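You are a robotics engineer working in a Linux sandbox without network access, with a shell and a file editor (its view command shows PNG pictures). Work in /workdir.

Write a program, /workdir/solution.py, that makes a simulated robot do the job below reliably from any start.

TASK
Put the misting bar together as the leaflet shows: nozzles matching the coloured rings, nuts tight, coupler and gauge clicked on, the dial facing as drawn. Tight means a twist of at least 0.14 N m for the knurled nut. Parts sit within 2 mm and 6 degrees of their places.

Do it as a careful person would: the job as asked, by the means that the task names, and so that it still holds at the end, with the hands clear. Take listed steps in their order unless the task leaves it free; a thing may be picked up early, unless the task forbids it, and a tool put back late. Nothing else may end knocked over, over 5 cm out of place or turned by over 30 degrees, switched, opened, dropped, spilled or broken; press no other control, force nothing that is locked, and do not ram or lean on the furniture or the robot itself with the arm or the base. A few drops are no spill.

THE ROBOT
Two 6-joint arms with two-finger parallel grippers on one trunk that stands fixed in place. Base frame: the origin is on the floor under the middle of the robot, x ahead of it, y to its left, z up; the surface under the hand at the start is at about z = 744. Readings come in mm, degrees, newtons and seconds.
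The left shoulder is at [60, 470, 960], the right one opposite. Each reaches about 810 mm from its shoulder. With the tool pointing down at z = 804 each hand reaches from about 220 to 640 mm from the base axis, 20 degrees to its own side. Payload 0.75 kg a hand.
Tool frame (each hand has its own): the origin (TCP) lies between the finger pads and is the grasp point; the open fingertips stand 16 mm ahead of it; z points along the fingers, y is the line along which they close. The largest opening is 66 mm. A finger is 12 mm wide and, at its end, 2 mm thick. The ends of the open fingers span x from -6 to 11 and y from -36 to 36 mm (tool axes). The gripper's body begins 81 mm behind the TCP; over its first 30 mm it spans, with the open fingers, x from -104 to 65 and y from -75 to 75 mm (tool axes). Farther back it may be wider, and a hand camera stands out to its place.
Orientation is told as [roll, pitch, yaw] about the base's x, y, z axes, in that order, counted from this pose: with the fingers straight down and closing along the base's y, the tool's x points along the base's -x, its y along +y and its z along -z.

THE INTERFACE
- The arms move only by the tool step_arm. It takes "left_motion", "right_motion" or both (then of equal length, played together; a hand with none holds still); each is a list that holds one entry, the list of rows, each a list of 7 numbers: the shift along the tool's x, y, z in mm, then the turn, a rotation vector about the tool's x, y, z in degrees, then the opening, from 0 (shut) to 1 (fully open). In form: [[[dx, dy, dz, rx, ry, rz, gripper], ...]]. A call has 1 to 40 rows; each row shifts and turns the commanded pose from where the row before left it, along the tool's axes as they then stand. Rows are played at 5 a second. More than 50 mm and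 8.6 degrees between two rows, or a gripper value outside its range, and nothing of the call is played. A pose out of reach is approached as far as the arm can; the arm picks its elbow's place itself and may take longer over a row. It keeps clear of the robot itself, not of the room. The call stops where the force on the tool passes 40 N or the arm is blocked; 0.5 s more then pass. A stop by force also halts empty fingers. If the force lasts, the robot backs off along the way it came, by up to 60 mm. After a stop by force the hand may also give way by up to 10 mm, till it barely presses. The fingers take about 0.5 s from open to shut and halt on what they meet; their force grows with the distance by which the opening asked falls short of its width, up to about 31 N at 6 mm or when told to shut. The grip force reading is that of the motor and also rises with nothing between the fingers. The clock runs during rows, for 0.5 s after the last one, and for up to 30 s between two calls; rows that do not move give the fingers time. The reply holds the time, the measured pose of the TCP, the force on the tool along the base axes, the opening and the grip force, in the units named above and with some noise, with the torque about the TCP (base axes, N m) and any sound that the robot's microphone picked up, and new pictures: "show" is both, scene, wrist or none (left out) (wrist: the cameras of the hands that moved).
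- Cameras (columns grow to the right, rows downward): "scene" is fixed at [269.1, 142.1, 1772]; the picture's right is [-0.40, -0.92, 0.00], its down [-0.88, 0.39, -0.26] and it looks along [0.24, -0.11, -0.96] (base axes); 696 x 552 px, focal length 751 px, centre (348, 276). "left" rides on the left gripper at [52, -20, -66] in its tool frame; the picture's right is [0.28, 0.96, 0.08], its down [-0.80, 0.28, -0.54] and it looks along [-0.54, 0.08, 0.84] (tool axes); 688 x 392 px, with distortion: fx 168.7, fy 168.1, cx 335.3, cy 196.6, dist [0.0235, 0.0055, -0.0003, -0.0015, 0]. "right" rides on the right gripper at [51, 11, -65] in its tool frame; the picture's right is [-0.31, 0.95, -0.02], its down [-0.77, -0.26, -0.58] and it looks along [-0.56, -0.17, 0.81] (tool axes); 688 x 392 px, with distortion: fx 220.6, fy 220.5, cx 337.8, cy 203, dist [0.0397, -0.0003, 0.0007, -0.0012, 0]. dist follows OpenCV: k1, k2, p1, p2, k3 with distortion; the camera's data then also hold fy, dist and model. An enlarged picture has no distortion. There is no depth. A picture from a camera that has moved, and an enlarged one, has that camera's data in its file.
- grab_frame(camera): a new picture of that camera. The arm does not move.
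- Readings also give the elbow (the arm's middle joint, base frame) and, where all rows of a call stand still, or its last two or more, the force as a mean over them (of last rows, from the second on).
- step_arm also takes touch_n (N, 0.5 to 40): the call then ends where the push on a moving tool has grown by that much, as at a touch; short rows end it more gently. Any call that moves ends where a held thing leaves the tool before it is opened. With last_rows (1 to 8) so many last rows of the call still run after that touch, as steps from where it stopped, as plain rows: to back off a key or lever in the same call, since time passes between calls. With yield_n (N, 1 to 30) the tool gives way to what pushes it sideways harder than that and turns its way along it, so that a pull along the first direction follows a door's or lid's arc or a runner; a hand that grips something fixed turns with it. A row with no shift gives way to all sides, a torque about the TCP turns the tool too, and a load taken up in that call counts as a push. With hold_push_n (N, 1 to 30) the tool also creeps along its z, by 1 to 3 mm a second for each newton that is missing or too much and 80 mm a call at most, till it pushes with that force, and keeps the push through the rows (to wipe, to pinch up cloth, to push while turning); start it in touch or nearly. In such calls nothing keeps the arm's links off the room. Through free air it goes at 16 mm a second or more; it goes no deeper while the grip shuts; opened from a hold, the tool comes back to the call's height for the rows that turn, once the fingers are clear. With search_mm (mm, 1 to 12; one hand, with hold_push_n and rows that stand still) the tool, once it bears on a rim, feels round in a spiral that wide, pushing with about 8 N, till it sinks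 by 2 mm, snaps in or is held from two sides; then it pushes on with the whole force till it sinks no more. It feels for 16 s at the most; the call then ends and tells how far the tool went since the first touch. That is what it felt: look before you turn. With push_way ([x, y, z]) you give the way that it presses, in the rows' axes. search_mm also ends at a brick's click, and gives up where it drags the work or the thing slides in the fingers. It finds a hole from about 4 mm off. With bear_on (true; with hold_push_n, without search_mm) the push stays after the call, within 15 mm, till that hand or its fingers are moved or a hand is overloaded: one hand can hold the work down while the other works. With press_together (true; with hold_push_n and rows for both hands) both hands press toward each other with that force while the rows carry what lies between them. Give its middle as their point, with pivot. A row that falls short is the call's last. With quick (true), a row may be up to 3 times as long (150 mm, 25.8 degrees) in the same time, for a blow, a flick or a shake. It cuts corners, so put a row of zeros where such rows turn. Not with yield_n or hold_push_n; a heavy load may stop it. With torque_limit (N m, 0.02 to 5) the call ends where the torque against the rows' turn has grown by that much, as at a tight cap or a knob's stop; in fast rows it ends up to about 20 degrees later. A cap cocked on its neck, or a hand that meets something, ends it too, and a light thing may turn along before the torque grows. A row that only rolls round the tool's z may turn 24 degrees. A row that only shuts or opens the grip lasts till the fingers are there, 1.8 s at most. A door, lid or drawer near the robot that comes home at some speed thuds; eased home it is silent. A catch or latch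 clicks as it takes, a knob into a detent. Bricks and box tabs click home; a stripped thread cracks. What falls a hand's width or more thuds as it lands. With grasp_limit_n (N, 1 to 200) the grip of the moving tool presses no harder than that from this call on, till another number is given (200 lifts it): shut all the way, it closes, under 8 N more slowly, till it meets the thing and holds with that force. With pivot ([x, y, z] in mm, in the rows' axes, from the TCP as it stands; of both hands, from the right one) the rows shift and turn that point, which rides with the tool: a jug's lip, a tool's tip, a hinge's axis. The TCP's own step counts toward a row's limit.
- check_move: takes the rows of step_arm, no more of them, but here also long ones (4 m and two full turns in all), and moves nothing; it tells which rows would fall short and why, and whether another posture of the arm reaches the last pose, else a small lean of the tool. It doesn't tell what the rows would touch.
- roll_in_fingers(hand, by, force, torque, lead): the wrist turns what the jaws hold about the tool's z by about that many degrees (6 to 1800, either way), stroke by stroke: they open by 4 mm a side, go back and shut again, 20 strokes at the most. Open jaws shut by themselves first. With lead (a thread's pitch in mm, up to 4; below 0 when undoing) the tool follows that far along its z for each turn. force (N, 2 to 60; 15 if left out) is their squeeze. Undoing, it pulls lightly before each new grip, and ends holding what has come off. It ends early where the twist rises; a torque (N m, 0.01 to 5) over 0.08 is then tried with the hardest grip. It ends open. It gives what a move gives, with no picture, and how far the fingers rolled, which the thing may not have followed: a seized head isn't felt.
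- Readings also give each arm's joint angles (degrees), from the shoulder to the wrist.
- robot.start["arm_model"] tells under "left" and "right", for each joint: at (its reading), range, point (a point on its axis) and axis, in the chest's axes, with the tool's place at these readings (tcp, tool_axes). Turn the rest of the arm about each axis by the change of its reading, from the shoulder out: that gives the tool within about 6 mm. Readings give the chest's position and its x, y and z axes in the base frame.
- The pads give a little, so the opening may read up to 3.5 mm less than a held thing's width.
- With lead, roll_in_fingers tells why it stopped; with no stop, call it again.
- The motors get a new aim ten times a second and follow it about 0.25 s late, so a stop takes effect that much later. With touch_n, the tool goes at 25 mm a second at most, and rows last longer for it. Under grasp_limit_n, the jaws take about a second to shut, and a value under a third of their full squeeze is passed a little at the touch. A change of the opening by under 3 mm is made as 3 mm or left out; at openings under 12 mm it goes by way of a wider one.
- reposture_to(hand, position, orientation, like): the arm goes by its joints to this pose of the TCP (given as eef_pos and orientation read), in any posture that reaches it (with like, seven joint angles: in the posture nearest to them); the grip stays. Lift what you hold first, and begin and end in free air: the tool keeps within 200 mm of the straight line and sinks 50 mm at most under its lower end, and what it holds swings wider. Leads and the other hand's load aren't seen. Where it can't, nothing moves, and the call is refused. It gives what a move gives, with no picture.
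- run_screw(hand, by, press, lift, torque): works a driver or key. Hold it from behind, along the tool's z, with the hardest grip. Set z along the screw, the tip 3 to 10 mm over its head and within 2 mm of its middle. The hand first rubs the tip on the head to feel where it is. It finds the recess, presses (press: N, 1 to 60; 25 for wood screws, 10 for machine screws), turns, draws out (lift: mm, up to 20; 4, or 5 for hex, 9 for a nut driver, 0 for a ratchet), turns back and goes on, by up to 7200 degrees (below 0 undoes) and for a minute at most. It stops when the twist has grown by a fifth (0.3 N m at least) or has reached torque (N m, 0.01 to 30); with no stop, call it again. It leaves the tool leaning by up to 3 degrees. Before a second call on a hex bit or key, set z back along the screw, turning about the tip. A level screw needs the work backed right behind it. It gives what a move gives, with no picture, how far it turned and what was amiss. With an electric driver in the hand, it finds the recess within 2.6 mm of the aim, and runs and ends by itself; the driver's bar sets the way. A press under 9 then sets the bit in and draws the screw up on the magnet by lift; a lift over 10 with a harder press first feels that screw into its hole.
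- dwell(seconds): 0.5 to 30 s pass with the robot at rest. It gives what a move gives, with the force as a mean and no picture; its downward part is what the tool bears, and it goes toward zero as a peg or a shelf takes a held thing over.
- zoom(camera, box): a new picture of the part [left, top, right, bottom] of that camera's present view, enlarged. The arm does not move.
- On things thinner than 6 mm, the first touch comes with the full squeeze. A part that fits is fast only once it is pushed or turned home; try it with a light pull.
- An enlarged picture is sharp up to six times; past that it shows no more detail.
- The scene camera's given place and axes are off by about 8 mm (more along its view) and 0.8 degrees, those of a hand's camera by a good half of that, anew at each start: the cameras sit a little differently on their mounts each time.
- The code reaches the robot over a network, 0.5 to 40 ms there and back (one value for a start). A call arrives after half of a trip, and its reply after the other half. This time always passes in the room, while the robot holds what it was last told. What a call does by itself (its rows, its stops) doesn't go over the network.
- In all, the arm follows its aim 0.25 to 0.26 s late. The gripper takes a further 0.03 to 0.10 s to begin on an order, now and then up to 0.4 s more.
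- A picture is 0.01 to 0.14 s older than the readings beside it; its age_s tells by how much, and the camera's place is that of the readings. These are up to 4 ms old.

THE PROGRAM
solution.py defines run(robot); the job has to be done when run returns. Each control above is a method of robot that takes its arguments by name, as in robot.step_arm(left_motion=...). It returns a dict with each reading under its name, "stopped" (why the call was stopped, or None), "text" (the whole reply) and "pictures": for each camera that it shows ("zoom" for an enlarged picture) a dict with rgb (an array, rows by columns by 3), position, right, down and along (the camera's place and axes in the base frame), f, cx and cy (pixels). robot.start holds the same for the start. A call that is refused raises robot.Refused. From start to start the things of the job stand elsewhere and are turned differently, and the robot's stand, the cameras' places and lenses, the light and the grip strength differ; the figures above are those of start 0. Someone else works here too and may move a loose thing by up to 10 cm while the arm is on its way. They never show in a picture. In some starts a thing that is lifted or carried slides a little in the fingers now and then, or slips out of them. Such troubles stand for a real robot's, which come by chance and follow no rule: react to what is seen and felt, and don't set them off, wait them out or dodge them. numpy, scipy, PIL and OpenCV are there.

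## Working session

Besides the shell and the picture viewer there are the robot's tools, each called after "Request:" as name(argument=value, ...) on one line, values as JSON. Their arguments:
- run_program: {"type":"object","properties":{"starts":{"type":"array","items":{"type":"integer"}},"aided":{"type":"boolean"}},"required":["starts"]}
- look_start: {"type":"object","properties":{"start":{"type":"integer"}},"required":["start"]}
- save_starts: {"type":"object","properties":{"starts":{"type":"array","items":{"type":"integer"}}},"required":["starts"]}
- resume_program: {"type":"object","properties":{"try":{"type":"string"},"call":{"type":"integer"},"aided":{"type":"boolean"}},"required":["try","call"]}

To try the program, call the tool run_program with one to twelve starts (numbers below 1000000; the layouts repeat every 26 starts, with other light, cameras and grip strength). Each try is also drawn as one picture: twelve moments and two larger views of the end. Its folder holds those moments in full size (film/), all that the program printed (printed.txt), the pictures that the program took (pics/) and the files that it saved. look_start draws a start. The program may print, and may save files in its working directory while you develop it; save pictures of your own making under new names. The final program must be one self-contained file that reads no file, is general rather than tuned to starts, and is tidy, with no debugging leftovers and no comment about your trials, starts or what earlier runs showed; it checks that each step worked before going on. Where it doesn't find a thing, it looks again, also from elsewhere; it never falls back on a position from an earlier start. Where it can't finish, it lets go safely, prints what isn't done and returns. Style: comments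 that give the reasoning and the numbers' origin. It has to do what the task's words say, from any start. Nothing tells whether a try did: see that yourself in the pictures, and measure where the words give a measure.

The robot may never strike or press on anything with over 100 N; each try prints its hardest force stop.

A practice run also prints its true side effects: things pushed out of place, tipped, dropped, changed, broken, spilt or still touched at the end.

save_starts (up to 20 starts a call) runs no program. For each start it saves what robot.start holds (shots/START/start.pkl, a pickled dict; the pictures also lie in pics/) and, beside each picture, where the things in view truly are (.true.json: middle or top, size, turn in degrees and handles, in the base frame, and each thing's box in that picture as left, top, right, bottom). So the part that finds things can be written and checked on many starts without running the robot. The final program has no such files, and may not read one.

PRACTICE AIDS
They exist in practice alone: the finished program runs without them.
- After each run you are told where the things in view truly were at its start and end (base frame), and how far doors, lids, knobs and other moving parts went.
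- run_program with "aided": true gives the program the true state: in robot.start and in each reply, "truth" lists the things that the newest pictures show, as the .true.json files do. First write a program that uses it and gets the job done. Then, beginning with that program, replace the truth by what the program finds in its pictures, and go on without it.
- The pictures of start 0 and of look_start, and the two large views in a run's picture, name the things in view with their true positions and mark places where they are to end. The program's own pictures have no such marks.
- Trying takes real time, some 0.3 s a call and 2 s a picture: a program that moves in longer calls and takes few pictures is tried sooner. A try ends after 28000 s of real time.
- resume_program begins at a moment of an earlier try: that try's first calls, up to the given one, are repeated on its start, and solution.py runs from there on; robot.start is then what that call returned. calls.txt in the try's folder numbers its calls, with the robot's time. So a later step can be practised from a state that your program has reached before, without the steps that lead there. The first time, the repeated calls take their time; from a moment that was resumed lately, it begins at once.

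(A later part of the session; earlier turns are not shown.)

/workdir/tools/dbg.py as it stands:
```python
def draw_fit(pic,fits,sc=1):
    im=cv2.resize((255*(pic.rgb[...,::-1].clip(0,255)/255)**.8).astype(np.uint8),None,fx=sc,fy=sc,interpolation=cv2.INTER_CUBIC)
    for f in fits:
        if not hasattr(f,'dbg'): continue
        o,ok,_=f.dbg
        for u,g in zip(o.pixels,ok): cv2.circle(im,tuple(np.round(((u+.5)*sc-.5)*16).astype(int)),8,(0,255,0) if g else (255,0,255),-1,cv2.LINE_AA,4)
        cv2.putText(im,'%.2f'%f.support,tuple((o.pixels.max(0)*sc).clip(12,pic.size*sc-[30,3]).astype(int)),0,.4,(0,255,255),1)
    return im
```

```bash
cd /workdir && cat src/d_vision.py src/e_arm.py
```

```text
# ----------------------------------------------------------------------------------------------
# Vision. A thing is measured by drawing its colour boundaries where the belief expects them and
# pulling them onto the edges in the picture.
# ----------------------------------------------------------------------------------------------

COLOURS = {"red": (155, 48, 50), "yellow": (170, 135, 38), "green": (42, 105, 58),
           "blue": (45, 78, 145), "white": (185, 185, 182), "black": (42, 43, 45),
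           "brass": (105, 78, 30), "mesh": (110, 115, 125), "grey": (140, 138, 138),
           "shade": (75, 74, 74), "table": (100, 120, 138)}


def tone(rgb):
    """Log brightness and two log colour ratios. Differences of these don't depend on a camera's
    gain or colour cast; brightness counts a third, since shading changes it."""
    axes = np.array([[0.2, 0.2, 0.2], [0.707, -0.707, 0], [0.408, 0.408, -0.816]], np.float32)
    return np.log(np.asarray(rgb, np.float32) + 10) @ axes.T


TONES = {name: tone(rgb) for name, rgb in COLOURS.items()}


def likeness(step, contrast):
    """How well steps in tone match the expected ones, from 0 to 1."""
    full, size = norm(contrast, axis=-1), norm(step, axis=-1) + 1e-6
    along = np.maximum((step * contrast).sum(-1) / full, 0)
    return np.minimum(2.5 * along / full, 1) * (along / size) ** 2


class Picture:
    """An undistorted picture, with the node of the camera that took it."""

    def __init__(self, data, camera):
        self.camera = camera
        self.focal = np.array([data["f"], data.get("fy", data["f"])])
        self.centre = np.array([data["cx"], data["cy"]]) - 0.5  # counted from a pixel's middle
        self.rgb = np.asarray(data["rgb"], np.float32)
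        self.size = np.array(self.rgb.shape[1::-1])
        valid = np.ones(self.rgb.shape[:2], np.float32)
        if "dist" in data:
            lens = np.c_[np.r_[np.diag(self.focal), [[0, 0]]], np.r_[self.centre, 1]]
            maps = cv2.initUndistortRectifyMap(lens, np.array(data["dist"], float), None, lens,
                                               self.rgb.shape[1::-1], cv2.CV_32FC1)
            self.rgb = cv2.remap(self.rgb, *maps, cv2.INTER_LINEAR, borderMode=cv2.BORDER_REPLICATE)
            valid = cv2.remap(valid, *maps, cv2.INTER_NEAREST)
        self.valid = cv2.erode(valid, np.ones((9, 9)), borderValue=0)
        self.tone = tone(cv2.GaussianBlur(self.rgb, (0, 0), 0.7))

    def pixels(self, seen):
        """Where points given in the camera's frame appear."""
        return seen[..., :2] / seen[..., 2:] * self.focal + self.centre

    def rays(self, pixels):
        flat = (np.asarray(pixels, float) - self.centre) / self.focal
        return np.concatenate([flat, np.ones(flat.shape[:-1] + (1,))], -1)

    def project(self, points):
        seen = apply(inverse(self.camera.pose()), points)
        seen[..., 2] = np.maximum(seen[..., 2], 1)
        return self.pixels(seen)

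    def tones_at(self, points):
        """The tone where each point appears; outside the picture, that at its border."""
        pixels = self.project(points).round().clip(0, self.size - 1).astype(int)
        return self.tone[pixels[..., 1], pixels[..., 0]]

    def on_level(self, pixels, height):
        """The points at this height that appear at the given pixels."""
        eye = self.camera.pose()
        rays = self.rays(pixels) @ eye[:3, :3].T
        return eye[:3, 3] + rays * (height - eye[2, 3]) / np.minimum(rays[..., 2:], -1e-3)


def sample(image, pixels):
    """The image at a two-dimensional array of pixel positions."""
    return cv2.remap(image, pixels.astype(np.float32), None, cv2.INTER_LINEAR,
                     borderMode=cv2.BORDER_REPLICATE)


class View:
    """The pieces of some things as one camera sees them."""

    NEAR = 8  # a camera shows nothing that is nearer

    def __init__(self, picture, things, base=None):
        self.picture = picture
        self.items = list(base.items) if base else []
        to_camera = inverse(picture.camera.pose())
        for thing in things:
            pose = to_camera @ thing.pose()
            for piece in thing.pieces:
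                seen = apply(pose, piece.corners)
                if seen[:, 2].max() > self.NEAR:
                    pixels = picture.pixels(np.c_[seen[:, :2], np.maximum(seen[:, 2], 0.1)])
                    low, high = pixels.min(0), pixels.max(0)
                    if (high > 0).all() and (low < picture.size).all():
                        self.items.append((thing, piece, pose, seen, low, high))

    def first_hits(self, pixels):
        """Number of the piece seen at each pixel, -1 for the background."""
        rays = self.picture.rays(pixels)
        depth, hit = np.full(len(pixels), np.inf), np.full(len(pixels), -1)
        boxes = np.array([item[4:] for item in self.items]).reshape(-1, 2, 2)
        overlap = (boxes[:, 0] <= pixels.max(0, initial=-np.inf)) & (boxes[:, 1] >= pixels.min(0, initial=np.inf))
        for number in np.flatnonzero(overlap.all(1)):
            _, piece, pose, _, low, high = self.items[number]
            near = np.flatnonzero(((pixels >= low) & (pixels <= high)).all(1))
            if len(near):
                normals = piece.planes[:, :3] @ pose[:3, :3].T
                slopes = rays[near] @ normals.T + 1e-12
                depths = (normals @ pose[:3, 3] - piece.planes[:, 3]) / slopes
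                enter = np.where(slopes < 0, depths, self.NEAR).max(1)
                leave = np.where(slopes > 0, depths, np.inf).min(1)
                nearer = (enter < leave) & (enter < depth[near])
                depth[near[nearer]], hit[near[nearer]] = enter[nearer], number
        return hit

    def rim(self, number, spacing):
        """Evenly spaced points on one piece's silhouette, with their outward normals."""
        seen = self.items[number][3]
        pixels = self.picture.pixels(seen)
        a = cv2.convexHull(pixels.astype(np.float32), returnPoints=False)[:, 0]
        b = np.roll(a, -1)
        sides = pixels[b] - pixels[a]
        lengths = norm(sides, axis=1) + 1e-9
        walked = np.r_[0, np.cumsum(lengths)]
        step = max(2.0, spacing * self.picture.focal[0] / seen[:, 2].mean())
        stops = np.arange(step / 2, walked[-1], max(step, walked[-1] / 300))
        side = np.searchsorted(walked, stops) - 1
        share = (stops - walked[side]) / lengths[side]
        start, end = seen[a[side]], seen[b[side]]
        share = share * start[:, 2] / (share * start[:, 2] + (1 - share) * end[:, 2])
        normals = sides[side, ::-1] * [1, -1] / lengths[side, None]
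        return np.c_[start + share[:, None] * (end - start), normals, np.full(len(side), number)]


class Outline:
    """Visible colour boundaries of some pieces, with one colour for `gap` px on either side."""

    def __init__(self, view, numbers, spacing, gap):
        rims = np.concatenate([np.zeros((0, 6))] + [view.rim(n, spacing) for n in numbers])
        pixels = view.picture.pixels(rims[:, :3])
        if len(rims):
            inside = sample(view.picture.valid, pixels[None])[0] > 0.99
            rims, pixels = rims[inside], pixels[inside]
        probes = np.concatenate([pixels + d * rims[:, 3:5] for d in (-gap, -0.3, 0.3, gap)])
        hits = view.first_hits(probes).reshape(4, -1)
        colours = np.array([item[1].colour for item in view.items] + ["table"])[hits]
        keep = ((hits[1] == rims[:, 5]) & (colours[0] == colours[1]) & (colours[2] == colours[3])
                & (colours[1] != colours[2]))
        self.picture, self.count = view.picture, int(keep.sum())
        self.seen, self.normals, self.pixels = rims[keep, :3], rims[keep, 3:5], pixels[keep]
        self.inner, self.outer = colours[1, keep], colours[2, keep]
        self.contrast = np.array([TONES[a] - TONES[b] for a, b in zip(self.inner, self.outer)])
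        # Wire mesh and the rack's sides may be lighter or darker than a pale background.
        self.vague = np.isin(self.inner, ("mesh", "shade")) & np.isin(self.outer, ("table", "white"))

    def likeness(self, step):
        any_edge = np.minimum(norm(step, axis=-1) / 0.1, 1) * 0.5
        return np.where(self.vague, any_edge, likeness(step, self.contrast))

    def edges(self, reach):
        """Distance along each normal to the best edge within reach, and its likeness."""
        steps = np.arange(-np.ceil(reach) - 2, np.ceil(reach) + 2.1, 0.5)
        line = self.pixels + steps[:, None, None] * self.normals
        beside = self.normals[:, ::-1] * [0.7, -0.7]
        rgb = (sample(self.picture.rgb, line - beside) + sample(self.picture.rgb, line + beside)) / 2
        tones = tone(rgb)
        match = self.likeness(tones[:-6] - tones[6:])
        slope, steps = norm(rgb[2:-4] - rgb[4:-2], axis=-1), steps[3:-3]
        peak = (slope[1:-1] >= slope[:-2]) & (slope[1:-1] > slope[2:])
        merit = (match * slope ** 0.5 * np.exp(-0.5 * (steps[:, None] / reach) ** 2))[1:-1] * peak
        best, each = merit.argmax(0) + 1, np.arange(self.count)
        before, top, after = (slope[best + d, each] for d in (-1, 0, 1))
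        between = 0.25 * (after - before) / np.maximum(2 * top - before - after, 1e-6)
        return steps[best] + between.clip(-0.25, 0.25), match[best, each] * peak[best - 1, each]


class Fit:
    """One thing fitted to one picture. The belief changes only when the fit is accepted.

    All that matters here is the thing's pose against the camera, so the work is done on those six
    numbers, scaled to unit spread (`move`); `gain` carries them back to the whole belief."""

    def __init__(self, picture, thing, others):
        self.picture, self.thing, self.belief = picture, thing, thing.belief
        # Only the fingers' tips are drawn exactly, and only the leaflet's foot shows against the table.
        self.pieces = thing.pieces[:{"fingers": 2, "leaflet": 4}.get(thing.kind)]
        self.moving = [thing] + [other for other in others if other.parent is thing]
        self.backdrop = View(picture, [other for other in others if other not in self.moving])
        self.spacing = 2.5 if thing.kind == "bar" else 1.0
        rates = thing.jacobian() - picture.camera.jacobian()
        scaled = rates * np.repeat([1, 500], 3)[:, None]
        spreads, axes = np.linalg.eigh(scaled @ self.belief.cov @ scaled.T)
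        self.gain = self.belief.cov @ scaled.T @ axes / np.sqrt(np.maximum(spreads, 1e-6))
        self.rates = rates @ self.gain
        self.move, self.left = np.zeros(6), np.eye(6)
        self.support = self.length = 0.0
        if self.search():
            self.refine()

    def outline(self, gap):
        """The outline at the present estimate, and how its pixels shift with `move`."""
        mean = self.belief.mean
        self.belief.mean = mean + self.gain @ self.move
        view, eye = View(self.picture, self.moving, self.backdrop), self.picture.camera.pose()
        self.belief.mean = mean
        numbers = [n for n, (thing, piece, _, seen, _, _) in enumerate(view.items)
                   if thing is self.thing and piece in self.pieces and seen[:, 2].min() > View.NEAR]
        outline = Outline(view, numbers, self.spacing, gap)
        points = apply(eye, outline.seen)
        speeds = (self.rates[:3].T + np.cross(self.rates[3:].T, points[:, None])) @ eye[:3, :3]
        depth = outline.seen[:, None, 2:]
        flow = (speeds[..., :2] - speeds[..., 2:] * outline.seen[:, None, :2] / depth) / depth
        return outline, flow * self.picture.focal

    def search(self):
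        """Try random poses, ever closer round the best ones, until edges are within reach."""
        dice = np.random.default_rng(0)
        outline, flow = self.outline(1.5)
        if outline.count < 8:
            return False
        scale = self.picture.focal[0] / np.median(outline.seen[:, 2])
        root = 1.4 * np.eye(6)
        for _ in range(6):
            doubt = np.sqrt(np.median(((root.T @ flow) ** 2).sum((1, 2))) / 2)
            if doubt < max(1.2, 0.3 * scale):
                break
            gap = float(np.clip(doubt / 2, 1.5, max(1.5, 3 * scale)))
            wide, wide_flow = self.outline(gap)
            if wide.count >= 8:
                outline, flow = wide, wide_flow
            else:
                outline, flow = self.outline(1.5)
                if outline.count < 8:
                    return False
            tries = dice.normal(size=(400, 6)) * dice.choice([0.4, 1, 1], (400, 1)) @ root.T
            pixels = outline.pixels + np.tensordot(tries, flow, (1, 1))
            inner, outer = (sample(self.picture.tone, pixels + d * outline.normals) for d in (-gap, gap))
            merit = outline.likeness(inner - outer).mean(1) - 0.003 * ((self.move + tries) ** 2).sum(1)
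            best = tries[np.argsort(-merit)[:20]]
            weights = np.exp(-np.arange(20) / 4)
            middle = weights @ best / weights.sum()
            self.move = self.move + middle
            scatter = (best - middle).T * weights @ (best - middle) / weights.sum()
            root = np.linalg.cholesky(scatter + 0.03 * root @ root.T)
        return True

    def refine(self):
        for reach in (1.5, 1.0, 0.6, 0.6):
            outline, flow = self.outline(1.5)
            if outline.count < 8:
                self.support = self.length = 0.0
                return
            scale = self.picture.focal[0] / outline.seen[:, 2]
            offsets, match = outline.edges(reach * max(3.0, np.median(scale)))
            # A seventh unknown takes up the little by which blur makes an outline fatter.
            noise = np.hypot(0.35, 0.08 * scale)
            slopes = np.c_[(flow * outline.normals[:, None]).sum(-1), 0.5 * noise]
            # Neighbouring points share their errors, so all count as a few independent ones.
            share = min(1.0, (60 if self.thing.kind == "bar" else 25) / outline.count)
            step = np.zeros(7)
            for width in (4, 3, 2, 2):
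                misses = (offsets - slopes @ step) / (noise * width * reach / 0.6)
                weights = share * match * (match > 0.2) / (noise * (1 + misses ** 2)) ** 2
                left = np.linalg.inv(np.eye(7) + slopes.T * weights @ slopes)
                step = left @ (slopes.T @ (weights * offsets) - np.r_[self.move, 0])
            self.move, self.left = self.move + step[:6], left[:6, :6]
        found = (np.abs(offsets - slopes @ step) < 3 * noise) & (match > 0.3)
        weights = np.where(outline.vague, 0.2, 1.0)
        self.support = float(weights @ found / weights.sum())
        self.length = float(weights @ np.maximum(self.spacing, 2 / scale))
        self.dbg = outline, found, offsets - slopes @ step  # DBG

    def place(self):
        return nudged(self.thing.place, (self.belief.mean + self.gain @ self.move)[self.thing.slot])

    def accept(self):
        self.belief.mean = self.belief.mean + self.gain @ self.move
        self.belief.cov = self.belief.cov - self.gain @ (np.eye(6) - self.left) @ self.gain.T
# ----------------------------------------------------------------------------------------------
# Arms. Link sizes and joint ranges are those of robot.start["arm_model"]. Joints, from the trunk
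# out: waist, shoulder, elbow, forearm roll, wrist, tool roll.
# ----------------------------------------------------------------------------------------------

UPPER_ARM = np.array([59.55, 0, 300])
FOREARM, HAND = 300.0, 199.8
ELBOW_STRAIGHT = np.arctan2(UPPER_ARM[0], UPPER_ARM[2]) / RAD
DOWN = spin("y", 180)  # the tool at orientation [0, 0, 0]
OPEN = 66.0


def links(joints):
    """Frames of the six joints and of the tool, from the shoulder."""
    q = np.moveaxis(np.asarray(joints, float), -1, 0)
    steps = [spin("z", q[0]), spin("y", q[1]), shift(*UPPER_ARM) @ spin("y", q[2] - 90),
             shift(FOREARM) @ spin("x", q[3]), spin("y", q[4]), spin("x", q[5]),
             shift(HAND) @ spin("y", 90)]
    return list(itertools.accumulate(steps, np.matmul))


def solve(poses):
    """Joints for tool poses given from the shoulder, with the elbow up and the wrist bent down.
    Beyond reach the arm comes out almost straight."""
    wrist = poses[..., :3, 3] - HAND * poses[..., :3, 2]
    upper = norm(UPPER_ARM)
    span = np.clip(norm(wrist, axis=-1), 50, upper + FOREARM - 3)
    lift = np.arccos(np.clip((upper ** 2 + span ** 2 - FOREARM ** 2) / (2 * upper * span), -1, 1))
    bend = np.arccos(np.clip((span ** 2 - upper ** 2 - FOREARM ** 2) / (2 * upper * FOREARM), -1, 1))
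    waist = heading(wrist)
    shoulder = (np.arctan2(norm(wrist[..., :2], axis=-1), wrist[..., 2]) - lift) / RAD - ELBOW_STRAIGHT
    elbow = bend / RAD + ELBOW_STRAIGHT
    rest = spin("y", 90 - shoulder - elbow) @ spin("z", -waist) @ poses @ spin("y", -90)
    return np.stack([waist, shoulder, elbow, np.arctan2(rest[..., 1, 0], -rest[..., 2, 0]) / RAD,
                     np.arccos(np.clip(rest[..., 0, 0], -1, 1)) / RAD,
                     np.arctan2(rest[..., 0, 1], rest[..., 0, 2]) / RAD], -1)


def joint_axes(frames):
    """Direction of each joint's axis, and a point on it."""
    return (np.array([f[:3, k] for f, k in zip(frames, (2, 1, 1, 0, 1, 0))]),
            np.array([f[:3, 3] for f in frames[:6]]))


def gravity_torques(joints):
    """Rough load on each joint in N m, from guessed link masses; only its trend matters."""
    frames = links(joints)
    axes, points = joint_axes(frames)
    masses = [(1, 0.8, UPPER_ARM / 2), (2, 0.7, (150, 0, 0)), (4, 0.3, (60, 0, 0)), (5, 0.5, (100, 0, 20))]
    torques = np.zeros(6)
    for link, kg, centre in masses:
        levers = apply(frames[link], centre) - points[:link + 1]
        torques[:link + 1] += (np.cross(levers, -9.8e-3 * kg * UP) * axes[:link + 1]).sum(1)
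    return torques


class Arm(Node):
    """One arm. As a node it is the tool's true pose; `joints` is what the motors read."""

    # What the joint offsets leave unexplained of the tool's pose; it changes with the posture.
    SLACK = (0.5, 0.5, 0.5, 0.15, 0.15, 0.15)

    def __init__(self, belief, side, start):
        self.side = side
        shoulder = np.add(start["chest position"], start["arm_model"][side]["point"][1])
        self.base = shift(*shoulder.round())
        super().__init__(belief, Node(belief, None, self.base, (4, 4, 4, 0.3, 0.3, 0)), None, self.SLACK)
        self.offsets = belief.add((1.2, 0.9, 0.9, 2.8, 1.8, 3))
        self.sag = belief.add((0, 0.1, 0.15, 1, 1, 0))  # degrees per N m
        self.fingers = Thing(belief, "fingers", self, (0.2, 0.1, 0.2, 0.1, 0.1, 0.1))
        self.body = Thing(belief, "gripper", self)
        self.joints = None
        self.read(start)
        # The task gives a hand camera's errors as a good half of 8 mm and 0.8 degrees.
        self.camera = Camera(self.belief, side, self, start, self.reading, (4.5, 4.5, 4.5, 0.5, 0.5, 0.5))

    def read(self, reply):
        def value(name):
            return np.array(reply[f"{self.side}_{name}"], float)

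        roll, pitch, yaw = value("orientation")
        self.reading = shift(*value("eef_pos")) @ spin("z", yaw) @ spin("y", pitch) @ spin("x", roll) @ DOWN
        before, self.joints = self.joints, solve(inverse(self.base) @ self.reading)
        self.load = gravity_torques(self.joints)
        if before is not None:
            self.belief.fade(self.slot, self.SLACK, np.exp(-norm(self.joints - before) / 60))
        self.angles = value("joint angles")
        self.width, self.force, self.torque = float(value("gripper_width")), value("wrist_force"), value("torque")

    def errors(self, load):
        return self.belief.mean[self.offsets] + self.belief.mean[self.sag] * load

    def local(self):
        return nudged(links(self.joints + self.errors(self.load))[-1], self.belief.mean[self.slot])

    def jacobian(self):
        rates = super().jacobian()
        axes, points = joint_axes(self.parent.pose() @ links(self.joints + self.errors(self.load)))
        per_joint = np.r_[np.cross(points, axes).T, axes.T] * RAD
        rates[:, self.offsets] += per_joint
        rates[:, self.sag] += per_joint * self.load
        return rates

    def reading_for(self, pose):
        """The reading at which the tool truly has this pose."""
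        joints = solve(nudged(inverse(self.parent.pose()) @ pose, -self.belief.mean[self.slot]))
        return self.base @ links(joints - self.errors(gravity_torques(joints - self.belief.mean[self.offsets])))[-1]


class Camera(Node):
    def __init__(self, belief, name, parent, start, carrier, spread):
        data = start["pictures"][name]
        axes = Rotation.from_matrix(np.array([data["right"], data["down"], data["along"]]).T).as_matrix()
        super().__init__(belief, parent, inverse(carrier) @ frame(axes, data["position"]), spread)
        self.name, self.lens = name, data
```

```bash
cd /workdir && cat src/f_motion.py src/i_handling.py
```

```text
class Blocked(Exception):
    """A move that should have been free was stopped."""


def eased(count):
    """Shares of a way, row by row, that start and end slowly."""
    return (1 - np.cos(np.linspace(0, np.pi, int(count) + 2)[1:])) / 2


def line(start, by, pace=12):
    """Poses along a straight nudge, about `pace` mm apart."""
    by = np.pad(np.asarray(by, float), (0, 6 - len(by)))
    return [nudged(start, by * share) for share in eased(max(norm(by[:3]) / pace, norm(by[3:]) / 4))]


class Hand(Arm):
    """An arm that can be moved. The robot never tells the pose it is commanded to, and rows count
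    from that pose, so `aim` keeps track of it."""

    RANGE = np.array([(-174, -103, 3, -174, 3, -174), (174, 69.8, 177, 174, 125, 174)])

    def __init__(self, rig, side):
        super().__init__(rig.belief, side, rig.robot.start)
        self.rig = rig
        self.aim = self.reading.copy()
        self.opening = OPEN
        self.failures = []  # true poses at which something went wrong; plans try others first

    def joints_at(self, aims):
        return solve(inverse(self.base) @ aims)

    def swing(self, start, end, pace=1.0):
        """Aims that lead from one to another with all joints turning evenly."""
        start, end = self.joints_at(start), self.joints_at(end)
        poses = links(np.linspace(start, end, 21))[-1]
        steps = np.array([difference(b, a) for a, b in zip(poses, poses[1:])])
        rows = 20 * max(norm(steps[:, :3], axis=1).max() / 30, norm(steps[:, 3:], axis=1).max() / 5.2)
        return list(self.base @ links(start + np.outer(eased(rows / pace + 1), end - start))[-1])

    def row_to(self, pose):
        # The robot rounds rows to 0.1 mm and 0.01 degrees.
        step = inverse(self.aim) @ pose
        move, twist = step[:3, 3].round(1), turn_vector(step[:3, :3]).round(2)
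        self.aim = self.aim @ frame(turn(twist), move)
        return [*move.tolist(), *twist.tolist(), min(float(self.opening) / OPEN, 1.0)]

    def play(self, aims, **options):
        """Go through the aims, a row each, kept within the joints' ranges and a row's limits."""
        rows = []
        for aim in self.base @ links(self.joints_at(np.array(aims)).clip(*self.RANGE))[-1]:
            start, by = self.aim, difference(aim, self.aim)
            count = int(max(norm(by[:3]) / 49, norm(by[3:]) / 8.4)) + 1
            rows += [self.row_to(nudged(start, by * (k + 1) / count)) for k in range(count)]
        for first in range(0, len(rows), 40):
            reply = self.rig.call("step_arm", **{self.side + "_motion": [rows[first:first + 40]]}, **options)
            if reply["stopped"] or "out of reach" in reply["text"]:
                self.aim = self.reading.copy()
                raise Blocked(reply["stopped"] or "a pose was out of reach")
        return reply

    def nudge(self, by, pace=12):
        return self.play(line(self.aim, by, pace))

    def grip(self, opening):
        """Open or shut the fingers. A stop halts them too, so they are then told once more."""
        self.opening = opening
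        for _ in range(2):
            with contextlib.suppress(Blocked):
                return self.play([self.aim] * 2)

    def settle(self):
        """Make the aim known after the robot has shifted it by itself: a move by the joints, even
        to where the hand already is, sets the aim outright."""
        self.aim = self.reading.copy()
        orientation = Rotation.from_matrix((self.aim @ DOWN)[:3, :3]).as_euler("xyz", degrees=True)
        with contextlib.suppress(Blocked):
            self.rig.call("reposture_to", hand=self.side, position=self.aim[:3, 3].tolist(),
                          orientation=orientation.tolist(), like=self.angles.tolist())

    def press(self, aims, push, **options):
        """Go through the aims while bearing straight down with `push` newtons."""
        self.play(aims, hold_push_n=push, push_way=(-self.pose()[2, :3]).tolist(), **options)

    def turned(self, angle):
        """The aim, turned about the upright through the fingertips."""
        pivot = shift(*apply(self.pose(), PAD))
        return pivot @ spin("z", angle) @ inverse(pivot) @ self.aim

    def backlash(self, pose):
        """So far the aim has to come down before a hand that has risen to this pose follows it."""
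        return 8 + 3.4 * RAD * norm(pose[:2, 3] - self.base[:2, 3])

    def correction(self, goal, turn=False):
        """The nudge that should bring the tool down to a true pose, given the joints' friction."""
        by = difference(goal, self.pose()) * np.repeat([1, turn], 3)
        lead = self.aim[:3, 3] - self.reading[:3, 3]
        out, across = spin("z", self.joints[0])[:3, :2].T
        # The waist only starts once its aim leads by about 0.12 degrees.
        side = np.sign(by[:3] @ across) * across
        if by[:3] @ side > 0.4:
            by[:3] += side * max(0, 0.12 * RAD * norm(self.reading[:2, 3] - self.base[:2, 3]) - lead @ side)
        # Going in or out, shoulder and elbow work against each other. The one that has to reverse
        # sticks, and the tool drops; so no more of that is asked than the descent makes up for.
        outward, downward = self.joints_at(shift(*np.c_[out, -UP]) @ self.reading)[:, 1] - self.joints[1]
        limit = max(-by[2], 1) * max(downward / max(outward, 1e-3), 0.6 * (self.joints[2] > 70))
        by[:3] += out * (np.clip(by[:3] @ out, -limit, limit) - by[:3] @ out)
        return by

    def land(self, goal):
        """Come down on a true pose in shrinking steps; that is good to about a millimetre. Always
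        sinking keeps the friction on one side. Only the first step turns, as turns shake the wrist."""
        for attempt in range(3):
            error = difference(goal, self.pose())
            if attempt or norm(error[3:]) > 3:
                aim = nudged(self.aim, error)
                aim[2, 3] = self.reading_for(goal)[2, 3] + 25 + self.backlash(goal)
                self.play(line(self.aim, difference(aim, self.aim), 20) + line(aim, -self.backlash(goal) * UP))
            for step, share in enumerate((0.35, 0.35, 0, 0)):
                error = difference(goal, self.pose())
                log("  land", self.side, error, (self.aim - self.reading)[:3, 3], self.joints[2])  # DBG
                if error[2] < -1.5:
                    self.nudge(self.correction(shift(z=-error[2] * share) @ goal, turn=step == 0), 6)
            error = difference(goal, self.pose())
            log("  landed", attempt, error)  # DBG
            if norm(error[:2]) < 2.8 and error[2] < 4:
                return
        self.failures.append(goal)

    def sink(self, goal, push=5):
        """Go down to a true pose until something bears the hand with `push` newtons. Gives the
        height that is left."""
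        free = min(self.force[2], 3)
        for _ in range(20):
            height = self.pose()[2, 3] - goal[2, 3]
            if height < 0.6 or self.force[2] > max(free, 1.5) + push:
                break
            self.nudge(self.correction(shift(z=max(height - 4.5, -1)) @ goal)[:3] * (0.6, 0.6, 1), 3)
            log("  sink", difference(self.pose(), goal), (self.aim - self.reading)[:3, 3], self.force)  # DBG
        return self.pose()[2, 3] - goal[2, 3]


class Rig:
    def __init__(self, robot):
        self.robot, self.belief = robot, Belief()
        self.clicks = 0  # how many have been heard
        self.hands = [Hand(self, side) for side in ("left", "right")]
        self.scene = Camera(self.belief, "scene", None, robot.start, np.eye(4), (8, 8, 10, 0.7, 0.7, 0.7))

    def call(self, control, **arguments):
        try:
            reply = getattr(self.robot, control)(**arguments)
        except self.robot.Refused as refusal:
            log("REFUSED", refusal)  # DBG
            raise Blocked(refusal) from refusal
        self.clicks += any(line.startswith("heard") and ("snap" in line or "click" in line)
                           for line in reply["text"].splitlines())
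        note_call(self, control, reply)  # DBG
        if "left_eef_pos" in reply:
            for hand in self.hands:
                hand.read(reply)
        return reply

    def picture(self, camera, points=None):
        """The camera's whole view, or as much of it as shows the points, enlarged."""
        if points is None:
            return Picture(self.call("grab_frame", camera=camera.name)["pictures"][camera.name], camera)
        lens = camera.lens
        size = np.array(lens["rgb"].shape[1::-1])
        seen = apply(inverse(camera.pose()), points)
        pixels = seen[:, :2] / np.maximum(seen[:, 2:], 1) * lens["f"] + (lens["cx"], lens["cy"])
        low, high = pixels.min(0).clip(0, size), pixels.max(0).clip(0, size)
        half = size / 2 * np.clip(((high - low + 16) / size).max(), 1 / 6, 1)  # sharp up to six times
        middle = ((low + high) / 2).clip(half, size - half)
        box = np.r_[middle - half, middle + half].round().tolist()
        return Picture(self.call("zoom", camera=camera.name, box=box)["pictures"]["zoom"], camera)
# ----------------------------------------------------------------------------------------------
# Handling: going somewhere, looking round, taking a part and putting it down.
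# ----------------------------------------------------------------------------------------------

HOVER = 40  # height from which a hand looks before it goes down
SLIDE = (2.5, 0.2, 2.5, 1, 7, 1)  # how a part can shift between the flat pads, in the tool's axes


def round_about(point, radius):
    return point + radius * np.r_[np.eye(3), -np.eye(3)]


class Handler(Bench):
    def held_by(self, hand):
        return [part for part in self.parts if part.parent is hand]

    def terrain(self, *without):
        """The obstacles, leaving out the given things and whatever a hand holds."""
        return Terrain(self.level(), [t for t in self.known() if t not in without and t.parent not in self.hands])

    def reach(self, part):
        return Reach(self.hands, part.kind, part.pose(), self.terrain(part))

    def travel(self, hand, goal, park_other=True):
        """Go up, across and down to a true pose, no higher than the things on the way ask for. The
        last stretch always leads down, to take up the backlash."""
        if park_other:
            self.park(self.hands[hand is self.hands[0]])
        terrain, end = self.terrain(), hand.reading_for(goal)
        held = [apply(part.local(), surface(part.pieces, 6)) for part in self.held_by(hand)]
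        points = np.concatenate([hand_points(hand, round(max(hand.width, hand.opening), -1))] + held)
        to_true = inverse(end) @ goal
        sag = shift(z=-max(hand.backlash(end), hand.backlash(hand.aim)))
        for top in max(hand.reading[2, 3], end[2, 3] + hand.backlash(end)) + np.arange(0, 260, 15):
            rise, fall = (shift(z=max(top - pose[2, 3], 0)) @ pose for pose in (hand.aim, end))
            if not terrain.crowding(sag @ hand.swing(rise, fall, 0.25) @ to_true, points).any():
                break
        hand.play(line(hand.aim, difference(rise, hand.aim), 20) + hand.swing(rise, fall)
                  + line(fall, difference(end, fall), 20))

    def park(self, hand):
        """Draw a hand back to above its own side of the table."""
        place = hand.base @ shift(200, 0, 90) @ DOWN
        if norm(hand.pose()[:3, 3] - place[:3, 3]) > 40:
            self.travel(hand, place, park_other=False)

    def look(self, hand):
        picture = self.picture(hand.camera)
        self.review(picture)
        return picture

    def look_down_on(self, hand, point, height, bearing=0, fallen=True):
        """Review the table from above a point, with the camera facing about this way from the arm."""
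        point = np.r_[point[:2], self.level()]
        turns = np.arange(-90, 91, 15)
        facing = spin("z", heading(point - hand.base[:3, 3]) + turns)[:, None]
        poses = shift(*point) @ facing @ spin("y", np.arange(-50, 21, 10)) @ DOWN @ shift(z=-height)
        costs = pose_costs(hand, shift(z=-30) @ poses, OPEN, self.terrain()) + ((turns[:, None] - bearing) / 45) ** 2
        costs += strain(hand, poses) + np.where(self.leaflet.known or poses[..., 0, 3] < 480, 0, np.inf)
        if np.isfinite(costs.min()):
            hand.opening = 0 if self.held_by(hand) else OPEN
            with self.guarded():
                self.travel(hand, poses.reshape(-1, 4, 4)[costs.argmin()])
                self.review(self.picture(hand.camera), fallen)

    def scan(self, fallen=True):
        """Look for missing things with the scene camera, at need in enlarged parts."""
        patches = [round_about((x, y, self.level()), 230) for x in (380, 640) for y in (0, -380, 380)]
        for points in [None] + patches:
            if self.missing():
                for hand in self.hands:
                    self.park(hand)
                self.discover(self.picture(self.scene, points), fallen)

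    def survey(self):
        """First look round. Several views with each hand also tell how its arm truly stands."""
        for hand in self.hands:
            hand.settle()
        with self.guarded():
            self.scan(fallen=False)
        for hand in self.hands:
            side = np.sign(hand.base[1, 3])
            middle = self.bar.pose()[1, 3] if self.bar.known else 0
            for x, y, bearing in ((400, np.clip(middle * side + 60, 60, 300), 50), (330, 150, -40), (450, 330, 0)):
                self.look_down_on(hand, (x, y * side), 200, bearing * side, fallen=False)
            for opening in (40, OPEN):
                hand.grip(opening)
                tips = apply(hand.pose(), [(0, -45, 16), (0, 45, 16), (0, 0, -20), (10, 0, 30)])
                self.measure(self.picture(hand.camera, tips), hand.fingers)

    def search(self, wanted):
        """Look from more and more places until the wanted things are found."""
        def lacking():
            return not all(thing.known for thing in wanted)

        if lacking():
            self.scan()
        for y, x in itertools.product((150, -150, 450, -450), (340, 600)):
            for hand in sorted(self.hands, key=lambda h: abs(h.base[1, 3] - y)):
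                if lacking():
                    self.look_down_on(hand, (x, y), 190)

    def close_up(self, hand, part):
        """A picture of a part. A nut is enlarged less, or its shiny knurl would fray the outline."""
        return self.picture(hand.camera, round_about(part.corners().mean(0), 50 if part.kind in ("nut", "gauge") else 35))

    def lift(self, hand):
        hand.nudge(UP * (25 + hand.backlash(hand.aim)))

    def let_go(self, hand):
        hand.grip(hand.width + 1 + PLAY)
        self.lift(hand)

    def seize(self, thing, hand, pose, width):
        """Shut the fingers on a thing with the planned tool pose. Gives False, with the hand clear
        again, if the thing turns out not to be where the plan had it."""
        planned = thing.pose()
        hand.opening = width + PLAY
        self.travel(hand, shift(z=HOVER) @ pose)
        picture = self.look(hand)
        if thing.parent is self.bar and thing.known:
            self.measure(picture, thing)
        elif thing.known and thing in self.parts and Fit(picture, thing, self.in_sight()).support < 0.75:
            thing.parent = None  # from afar it may have been taken to rest in the wrong way
            self.discover(picture)
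        if not thing.known or norm(difference(thing.pose(), planned)) > 12:
            return False
        hand.land(off_table(thing.pose() @ inverse(planned) @ pose, hand.opening, self.level()))
        hand.grip(0)
        log("took", thing.kind, hand.width, width)  # DBG
        if -5 < hand.width - width < 2:  # the pads give by up to 3.5 mm
            return True
        hand.failures.append(pose)
        hand.grip(width + PLAY)
        self.lift(hand)
        self.look(hand)
        return False

    def take(self, part, hand, pose, width):
        """Pick up a part. Gives False if the plan has to be made anew."""
        hold = inverse(part.pose()) @ pose
        if not self.seize(part, hand, pose, width):
            return False
        held = inverse(hand.pose()) @ part.pose()
        part.attach(hand, shift(y=-apply(held @ hold, PAD)[1]) @ held, (0.8, 0.4, 0.8, 1.5, 2, 1.5))
        self.lift(hand)
        return True

    def aim_held(self, hand, part, place):
        """Measure how the part sits in the fingers; gives the tool pose that brings it to a place.
        A round part may have any heading there."""
        self.measure(self.close_up(hand, part), part, slide=SLIDE)
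        now = part.pose()
        if part.kind != "gauge":
            place = frame(turn(aligning(now[:3, 2], place[:3, 2])) @ now[:3, :3], place[:3, 3])
        return place @ inverse(part.local())

    def set_down(self, hand, part, pose, place):
        """Put the held part on the table."""
        self.travel(hand, shift(z=HOVER) @ pose)
        self.look(hand)
        goal = off_table(self.aim_held(hand, part, place), hand.width, self.level())
        hand.land(shift(z=6) @ goal)
        hand.sink(goal)
        x, y, _ = part.pose()[:3, 3] - place[:3, 3]
        lies = place[2, 2] < 0.9
        part.attach(self.table, shift(x, y, -self.level()) @ place, (2, 2, 0.5 * lies, 2 * lies, 2 * lies, 5))
        self.let_go(hand)
        self.look(hand)

    @contextlib.contextmanager
    def guarded(self):
        """After a stop: note a part that has gone from the fingers, and get the hands free."""
        try:
            yield
        except Blocked:
            log("BLOCKED", sys.exc_info()[1], [f.name for f in traceback.extract_tb(sys.exc_info()[2])][2:-1])  # DBG
            for hand in self.hands:
                for part in self.held_by(hand):
                    hand.grip(0)
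                    if hand.width < 5:
                        part.parent = None
                if not self.held_by(hand) and hand.opening == 0:
                    hand.grip(hand.width + PLAY)
                with contextlib.suppress(Blocked):
                    if hand.pose()[2, 3] < self.level() + 150:
                        self.lift(hand)
                hand.settle()
```

```bash
cd /workdir && cat src/h_plan.py; cat b.sh; ls exp tools; cat tools/build.py
```

```text
# ----------------------------------------------------------------------------------------------
# Planning. Pointing straight down, a hand reaches only 600 mm from its shoulder; much of the work
# lies farther out and needs a leaning tool. Every tool pose gets a cost for its lean, for joints
# near their limits and for closeness to other things; the cost is infinite where it won't do.
# ----------------------------------------------------------------------------------------------

PAD = np.array([3, 0, 10.7])  # middle of the largest circle in a fingertip's face
MOST_LEAN = 58  # beyond this the hand's camera hangs lower than the fingertips
RELAY_COST = 5  # of setting a part down on the way and taking it anew

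# The joints' ranges, less room for corrections. Elbow and wrist are kept from going straight.
JOINT_LOW, JOINT_HIGH = np.array([(-110, -90, 28, -150, 12, -169), (110, 69, 160, 150, 120, 169)])
JOINT_COMFORT = (20, 6, 35, 50, 12, 30)

# For round parts: the height on the part down to which the fingertips go, and its width there.
HOLDS = {"strainer": (22.7, 17.8), "nut": (2.5, 31.6), "coupler": (6, 25.6), **dict.fromkeys(NOZZLES, (5.2, 13.5))}
PLAY = 14  # by so much the fingers open wider than a part


@functools.cache
def grasps(kind):
    """Tool poses in the thing's frame, and the thing's width between the fingers for each."""
    def family(width, places, turns, leans, short=0):
        return [(place @ about_z @ about_y @ shift(z=short), width) for place, about_z, about_y
                in itertools.product(places.reshape(-1, 4, 4), spin("z", turns), spin("y", leans))]

    if kind == "gauge":
        # Across the head's rim (away from the stem), across its faces, or across the socket.
        holds = (family(38.8, GAUGE_HEAD, np.r_[50:131:20, -130:-49:20], np.r_[0:360:10])
                 + family(18, shift(*GAUGE_HEAD[:3, 3]), (0, 180), np.r_[-50:51:10])
                 + family(25.6, shift(z=11), np.r_[0:360:10], np.r_[75:151:15, -150:-74:15], short=3))
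    elif kind == "bar":
        # Across the tube beside the middle port; held farther out, the bar would slew when it's slid.
        places = shift([-30, 30], 0, TUBE_HEIGHT)[:, None] @ spin("x", np.r_[-30:31:10])
        holds = family(27, places, (0, 180), np.r_[-40:41:10])
    else:
        leans = np.arange(-120, 121, 5)
        floor, width = HOLDS[kind]
        tip = np.interp(np.abs(leans), (0, 25, 60, 90), (5.5, 7.6, 7.6, 5))  # lowest corner, from PAD
        holds = [(pose, width) for pose in shift(z=floor + tip) @ spin("y", leans)]
        # One that lies crosswise far out can only be had end to end.
        length = max(piece.corners[:, 2].max() for piece in SHAPES[kind])
        holds += family(length, shift(z=length / 2) @ spin("x", 90), (0, 180), [0])
    poses, widths = map(np.array, zip(*holds))
    return poses @ DOWN @ shift(*-PAD), widths


def alike(kind):
    """The turns that leave a part looking the same."""
    return spin("z", np.arange(0, 360, 10) if kind in HOLDS else [0])


def off_table(poses, width, level):
    """The tool poses, raised by up to 3 mm where the fingertips would touch the table."""
    tips = np.array([(x, side * (width / 2 + 1.6), 16.2, 1) for x in (-1.7, 8.3) for side in (-1, 1)])
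    return shift(z=np.clip(level + 1.2 - (poses[..., 2, :] @ tips.T).min(-1), 0, 3)) @ poses


def surface(pieces, spacing):
    """Points spread over the faces of some pieces."""
    shares = np.array([(a, b, 24 - a - b) for a in range(25) for b in range(25 - a)]) / 24
    points = np.concatenate([piece.corners for piece in pieces] + [
        (shares @ piece.corners[ConvexHull(piece.corners).simplices]).reshape(-1, 3) for piece in pieces])
    return points[np.unique(np.floor(points / spacing), axis=0, return_index=True)[1]]


@functools.cache
def hand_points(hand, width):
    """The outside of a hand: fingers, camera, rail, motor housing and wrist."""
    fingers = fingers_shape(width)
    camera = block("black", (-12, 15), (-16, 16), (-28, 0), shift(*hand.camera.place[:3, 3]))
    return np.r_[surface(fingers[:2], 7), surface(fingers[2:] + [camera], 13), surface(SHAPES["gripper"], 22)]


class Terrain:
    """Height map of all that a hand has to keep clear of, grown by a few margins."""

    CELL, CORNER, SIZE = 1.5, np.array([50, -1000]), (700, 1340)
    MARGINS = {1.5: np.inf, 3: 3, 6: 1, 10.5: 0.4}  # cost of coming nearer than so many mm

    def __init__(self, level, things):
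        self.level = level
        self.heights = np.full(self.SIZE, level, np.float32)
        self.heights[:self.cells((180, 0))[0]] = 835  # the plate that carries the arms
        solids = [apply(thing.pose(), piece.corners) for thing in things for piece in thing.pieces]
        for corners in sorted(solids, key=lambda solid: solid[:, 2].max()):
            plan = cv2.convexHull(self.cells(corners)[:, ::-1].copy())
            cv2.fillConvexPoly(self.heights, plan, float(corners[:, 2].max()))
        self.grown = []
        for margin in self.MARGINS:
            disc = cv2.getStructuringElement(cv2.MORPH_ELLIPSE, (2 * round(margin / self.CELL) + 1,) * 2)
            grown = cv2.dilate(self.heights, disc)
            self.grown.append((grown + margin * (grown > level + 1)).ravel())

    def cells(self, points):
        cells = (np.asarray(points)[..., :2] - self.CORNER) / self.CELL + 0.5
        return cells.clip(0, np.subtract(self.SIZE, 1)).astype(np.int32)

    def crowding(self, poses, points):
        """For each pose, the cost of how near the points that ride on it come to anything."""
        world = points @ poses[:, :3, :3].swapaxes(1, 2) + poses[:, None, :3, 3]
        cells = self.cells(world)
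        cells = cells[..., 0] * self.SIZE[1] + cells[..., 1]
        touches = [(world[..., 2] < grown[cells]).any(1) for grown in self.grown]
        return np.select(touches, list(self.MARGINS.values()))

    def room(self, points):
        """Distance from each point on the table to the nearest thing."""
        room = cv2.distanceTransform((self.heights < self.level + 1).astype(np.uint8), cv2.DIST_L2, 5)
        return room[tuple(self.cells(points).T)] * self.CELL


def joints_for(hand, poses):
    """About what the motors read at these true poses, taking the sag of a stretched arm."""
    return solve(inverse(hand.parent.pose()) @ poses) - hand.errors(gravity_torques((0, 50, 60, 0, 45, 0)))


def strain(hand, poses):
    joints = joints_for(hand, poses)
    margins = np.minimum(joints - JOINT_LOW, JOINT_HIGH - joints) / JOINT_COMFORT
    return np.where(margins < 0, np.inf, np.maximum(1 - margins, 0) ** 2) @ (1, 1, 2, 1, 1, 1)


def apart(poses, pose):
    """How much poses differ: 1 stands for 100 mm or about 40 degrees."""
    return norm((poses - pose) * (1, 1, 1, 0.01), axis=(-2, -1))


def pose_costs(hand, poses, width, terrain):
    """Cost of each of a stack of tool poses, with the fingers open this wide."""
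    lean = np.arccos(np.clip(-poses[..., 2, 2], -1, 1)) / RAD
    skew = np.arcsin(np.clip(poses[..., 2, 1], -1, 1)) / RAD  # one finger lower than the other
    costs = np.where((lean < MOST_LEAN) & (np.abs(skew) < 42), (lean / 45) ** 2 + (skew / 25) ** 2, np.inf)
    for failure in hand.failures:
        costs += 1.5 * (apart(poses, failure) < 0.45)
    good = np.isfinite(costs)
    costs[good] += strain(hand, poses[good])
    good = np.isfinite(costs)
    costs[good] += terrain.crowding(poses[good], hand_points(hand, width))
    return costs


class Reach:
    """For a part at one place: the cheapest tool pose for each hand and grasp, and its cost."""

    def __init__(self, hands, kind, place, terrain):
        holds, widths = grasps(kind)
        self.hands, self.place, self.widths = hands, place, widths
        poses = place @ alike(kind)[:, None] @ holds
        costs = np.zeros((len(hands),) + poses.shape[:2])
        for width in set(widths):
            same = widths == width
            poses[:, same] = off_table(poses[:, same], width + PLAY, terrain.level)
            for number, hand in enumerate(hands):
                costs[number][:, same] = pose_costs(hand, poses[:, same], width + PLAY, terrain)
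        for number, hand in enumerate(hands):
            # A camera that looks along the part's axis can't see whether the part has tipped.
            sight = (holds @ hand.camera.place)[:, :3, 3] - blob_centre(kind)
            costs[number] += 2 * (np.abs(sight[:, 2]) > np.cos(24 * RAD) * norm(sight, axis=1))
        self.costs, self.poses = costs.min(1), poses[costs.argmin(1), np.arange(len(holds))]

    def best(self, extra=0):
        """The hand, tool pose and width that cost least, with some extra costs added."""
        number, grasp = np.unravel_index((self.costs + extra).argmin(), self.costs.shape)
        return self.hands[number], self.poses[number, grasp], self.widths[grasp]


def holding_costs(hands, part):
    """A Reach's costs for a held part: only the hand and the grasp that it is in are to be had."""
    holds, widths = grasps(part.kind)
    hold = inverse(part.local())
    rows = slice(0 if part.kind == "gauge" else 2, 3)
    misfit = apart(holds[:, rows], hold[rows]) + np.abs(widths - part.parent.width)
    costs = np.full((len(hands), len(holds)), np.inf)
    costs[hands.index(part.parent), misfit.argmin()] = 0
    return costs


def first_leg(taking, goal, relays):
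    """Cheapest way for a part, given the costs of taking it, by up to three relays to the goal. Gives
    the whole cost, and for its first leg the numbers of the hand and the grasp and where it ends."""
    stops = [goal] + relays
    costs = np.array([stop.costs for stop in stops])
    onward = np.r_[0, np.full(len(relays), np.inf)][:, None, None]
    for _ in range(3):
        onward[1:] = RELAY_COST + (costs[1:] + (costs + onward).min(0)).min((1, 2), keepdims=True)
    total = taking + costs + onward
    stop, hand, grasp = np.unravel_index(total.argmin(), total.shape)
    return total.min(), hand, grasp, stops[stop]


def best_stroke(hands, place, terrain):
    """The hand, and its poses in a nut's frame, for a long clockwise turn of the nut. A leaning tool
    has to swing round the nut, which its reach allows for about a third of a turn."""
    holds, widths = grasps("nut")
    strokes = spin("z", np.arange(720, 0, -5))[:, None] @ holds
    best = 0, None, []
    for hand in hands:
        possible = np.isfinite(pose_costs(hand, place @ strokes, widths[0] + PLAY, terrain))
        elbows = joints_for(hand, place @ strokes)[..., 2]
        lengths = np.zeros(len(holds), int)
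        for last in range(len(strokes)):
            # Where a stroke begins the hand has to land, which goes badly with a straight elbow.
            lengths = (lengths + 1) * (possible[last] & (elbows[last] > np.where(lengths, 38, 50)))
            merits = lengths * -holds[:, 2, 2] ** 3 * (lengths > 3)
            grasp = merits.argmax()
            if merits[grasp] > best[0]:
                best = merits[grasp], hand, strokes[last + 1 - lengths[grasp]:last + 1, grasp]
    return best[1:]
cd /workdir; python3 tools/build.py tools/dbg.py tools/hooks.py "$@" && python3 -m py_compile solution.py
exp:
all_det.sh
campose.pkl
campose.py
chk.py
dims.py
eng.py
fitdims.py
fitdims2.py
fitfinger.py
grid.py
kinfit.py
lay0.pkl
lay1.pkl
lay10.pkl
lay11.pkl
lay13.pkl
lay15.pkl
lay2.pkl
lay23.pkl
lay24.pkl
lay3.pkl
lay4.pkl
lay5.pkl
lay6.pkl
lay7.pkl
lay8.pkl
lay9.pkl
ld.py
lib0.py
notight.py
off.py
ramps.py
ramps2.py
t_det.py
t_dump.py
t_far.py
t_fit.py
t_leaf.py
t_plan.py
t_plan2.py
t_prior.py
t_rack.py
x1.py
x2.py
x3.py
x4.py
x5.py
x6.py
x7.py
x8.py
x9.py
x_base.py
x_joint.py

tools:
build.py
dbg.py
hooks.py
mont.py
plot.py
sub.py
summ.py
"""python3 tools/build.py [--final] [--skip=xyz] [extra.py ...] : src/*.py (+extras) -> solution.py ; lines ending in '# DBG' are dropped by --final"""
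import glob,sys
def text(extra=(),skip='',final=False):
    fs=[f for f in sorted(glob.glob('/workdir/src/*.py')) if f.split('/')[-1][0] not in skip]+list(extra)
    t='\n\n\n'.join(open(f).read().strip('\n') for f in fs)+'\n'
    return ''.join(l for l in t.splitlines(True) if not(final and l.rstrip().endswith('# DBG')))
def load(g,skip=''):
    for f in sorted(glob.glob('/workdir/src/*.py')):
        if f.split('/')[-1][0] not in skip: exec(compile(open(f).read(),f,'exec'),g)
if __name__=='__main__':
    a=sys.argv[1:];skip=''.join(x[7:] for x in a if x.startswith('--skip='))
    open('/workdir/solution.py','w').write(text([x for x in a if x[:2]!='--'],skip,'--final' in a))
```

```bash
cd /workdir && cat tools/sub.py tools/dbg.py tools/hooks.py exp/ld.py exp/notight.py tools/summ.py g.sh; ls runs | tail -20; nproc; free -g
```

```text
def sub(f,a,b,n=1):
    import glob
    if len(f)==1: f=glob.glob(f'/workdir/src/{f}_*.py')[0]
    s=open(f).read();assert a in s,(f,a);open(f,'w').write(s.replace(a,b,n))
def between(f,a,z,b):
    import glob
    if len(f)==1: f=glob.glob(f'/workdir/src/{f}_*.py')[0]
    s=open(f).read();i=s.index(a);j=s.index(z,i+1) if z else len(s);open(f,'w').write(s[:i]+b+s[j:])
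def draw_fit(pic,fits,sc=1):
    im=cv2.resize((255*(pic.rgb[...,::-1].clip(0,255)/255)**.8).astype(np.uint8),None,fx=sc,fy=sc,interpolation=cv2.INTER_CUBIC)
    for f in fits:
        if not hasattr(f,'dbg'): continue
        o,ok,_=f.dbg
        for u,g in zip(o.pixels,ok): cv2.circle(im,tuple(np.round(((u+.5)*sc-.5)*16).astype(int)),8,(0,255,0) if g else (255,0,255),-1,cv2.LINE_AA,4)
        cv2.putText(im,'%.2f'%f.support,tuple((o.pixels.max(0)*sc).clip(12,pic.size*sc-[30,3]).astype(int)),0,.4,(0,255,255),1)
    return im
import pickle,time,sys,types,traceback
np.set_printoptions(precision=1,suppress=True,linewidth=220)
_L=open('log.txt','w');NC=[0];_F=[];LAST=[None]
def flush():
    if _F:
        fs=_F[:];_F.clear();p=fs[0][0]
        print(NC[0],'  see',p.camera.name,' '.join('%s%s%.2f/%d'%('+'*bool(t),f.thing.kind[:3],f.support,f.length) for _,f,t in fs if f.length>5),file=_L)
        cv2.imwrite(f'd{NC[0]:04d}.jpg',draw_fit(p,[f for _,f,t in fs]))
def log(*a): flush();print(NC[0],*[('%.2f'%x if isinstance(x,float) else x) for x in a],file=_L,flush=True)
def note_fit(p,f,tag=''): _F.append((p,f,tag))
def note_call(rig,c,r):
    flush();NC[0]+=1;LAST[0]=r
    ex=' | '.join(l for l in r['text'].split('\n') if l.strip() and 'joints allow' not in l and 'stops so far' not in l and not l.startswith(('left_','right_','chest','time_s')))
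    if c not in('zoom','grab_frame') and (r['stopped'] or ex): log('TEXT',c,ex[:400])
def _mod():
    m=sys.modules.setdefault(Rig.__module__,types.ModuleType(Rig.__module__));m.__dict__.update({k:v for k,v in globals().items() if isinstance(v,type)})
def save(j,name):
    r=j.robot;j.robot=None;_mod();pickle.dump((j,NC[0]),open(name+'.pkl','wb'));j.robot=r;log('SAVED',name)
def restore(robot,path):
    _mod();j,NC[0]=pickle.load(open(path,'rb'));j.robot=robot;return j
import sys,pickle,json,glob,time,types
sys.path.insert(0,'/workdir/tools');import build
build.load(globals());exec(open('/workdir/tools/dbg.py').read())
np.set_printoptions(precision=1,suppress=True,linewidth=200)
def log(*a): print(*a)
def note_fit(*a): pass
class U(pickle.Unpickler):
    def find_class(s,m,n): return globals()[n] if n in globals() and not m.startswith(('numpy','scipy','builtins')) else super().find_class(m,n)
def ld(p): return U(open(p,'rb')).load()
def _skip(self,seat): seat.fast=True
Job.screw=_skip
"""python3 tools/summ.py RUNPREFIX : only the unusual events of each log"""
import sys,glob,re,numpy as np
num=lambda s:[float(x) for x in re.findall(r'-?\d+\.?\d*',s)]
for d in sorted(glob.glob(f'/workdir/runs/{sys.argv[1]}*')):
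    out=[];st=0;nips=[]
    for l in open(d+'/log.txt'):
        l=re.sub(r' +',' ',l.strip()).replace('[ ','[').replace(' ]',']');w=l.split()
        if len(w)<2: continue
        k=w[1];v=num(l)
        if k=='took' and -3.5<v[-2]-v[-1]<0.5: continue
        if k=='inserted' and -1.5<v[-1]<2: continue
        if k=='seated' and 'True' in l and max(map(abs,v[1:4]))<1.5: continue
        if k=='landed' and v[1]==0 and np.hypot(v[2],v[3])<2.8: continue
        if k=='landed' and np.hypot(v[2],v[3])<2.8: continue
        if k=='LEG' and float(re.search(r'cost (\S+)',l)[1])<17: continue
        if k=='stroke': st+=1;continue
        if k=='nip': nips.append('%d:%.2f'%(len(v)-1,max(v[1:])));continue
        if k=='press': last=l;continue
        if k=='TEXT' and l.endswith(('heard: snap','heard: snap |')): out.append(w[0]+' snap@'+(last.split()[2] if 'last' in dir() else '?'));continue
        if k=='TEXT' and ('stopped in row' in l and 'heard' not in l or 'short by 0.0 mm' in l): continue
        if k in('see','land','sink','SAVED') or k=='landed' and v[1]==0: continue
        l=l.replace('; the commanded pose is now the measured one','').replace(' (the readings are from after the stop)','')
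        out.append(l[:150])
    print('==',d.split('/')[-1],'strokes',st,*nips);print(' ; '.join(out)[:int(sys.argv[2]) if len(sys.argv)>2 else 1500])
# bash g.sh RUN from to [exclude]
awk -v a=$2 -v b=$3 '$1>=a && $1<=b' /workdir/runs/$1/log.txt | grep -vE "^[0-9]+ +(${4:-XXX}) " | sed -E 's/ +/ /g;s/\[ /[/g;s/ \]/]/g' | cut -c1-${W:-130}
034_start15
034_start4
034_start8
034_start9
035_start12
035_start14
035_start17
035_start18
035_start19
035_start2
035_start20
035_start4
036_start12
037_start12
038_start21
038_start22
038_start24
038_start25
038_start30
038_start41
2
               total        used        free      shared  buff/cache   available
Mem:               3           0           3           0           0           3
Swap:              0           0           0
```

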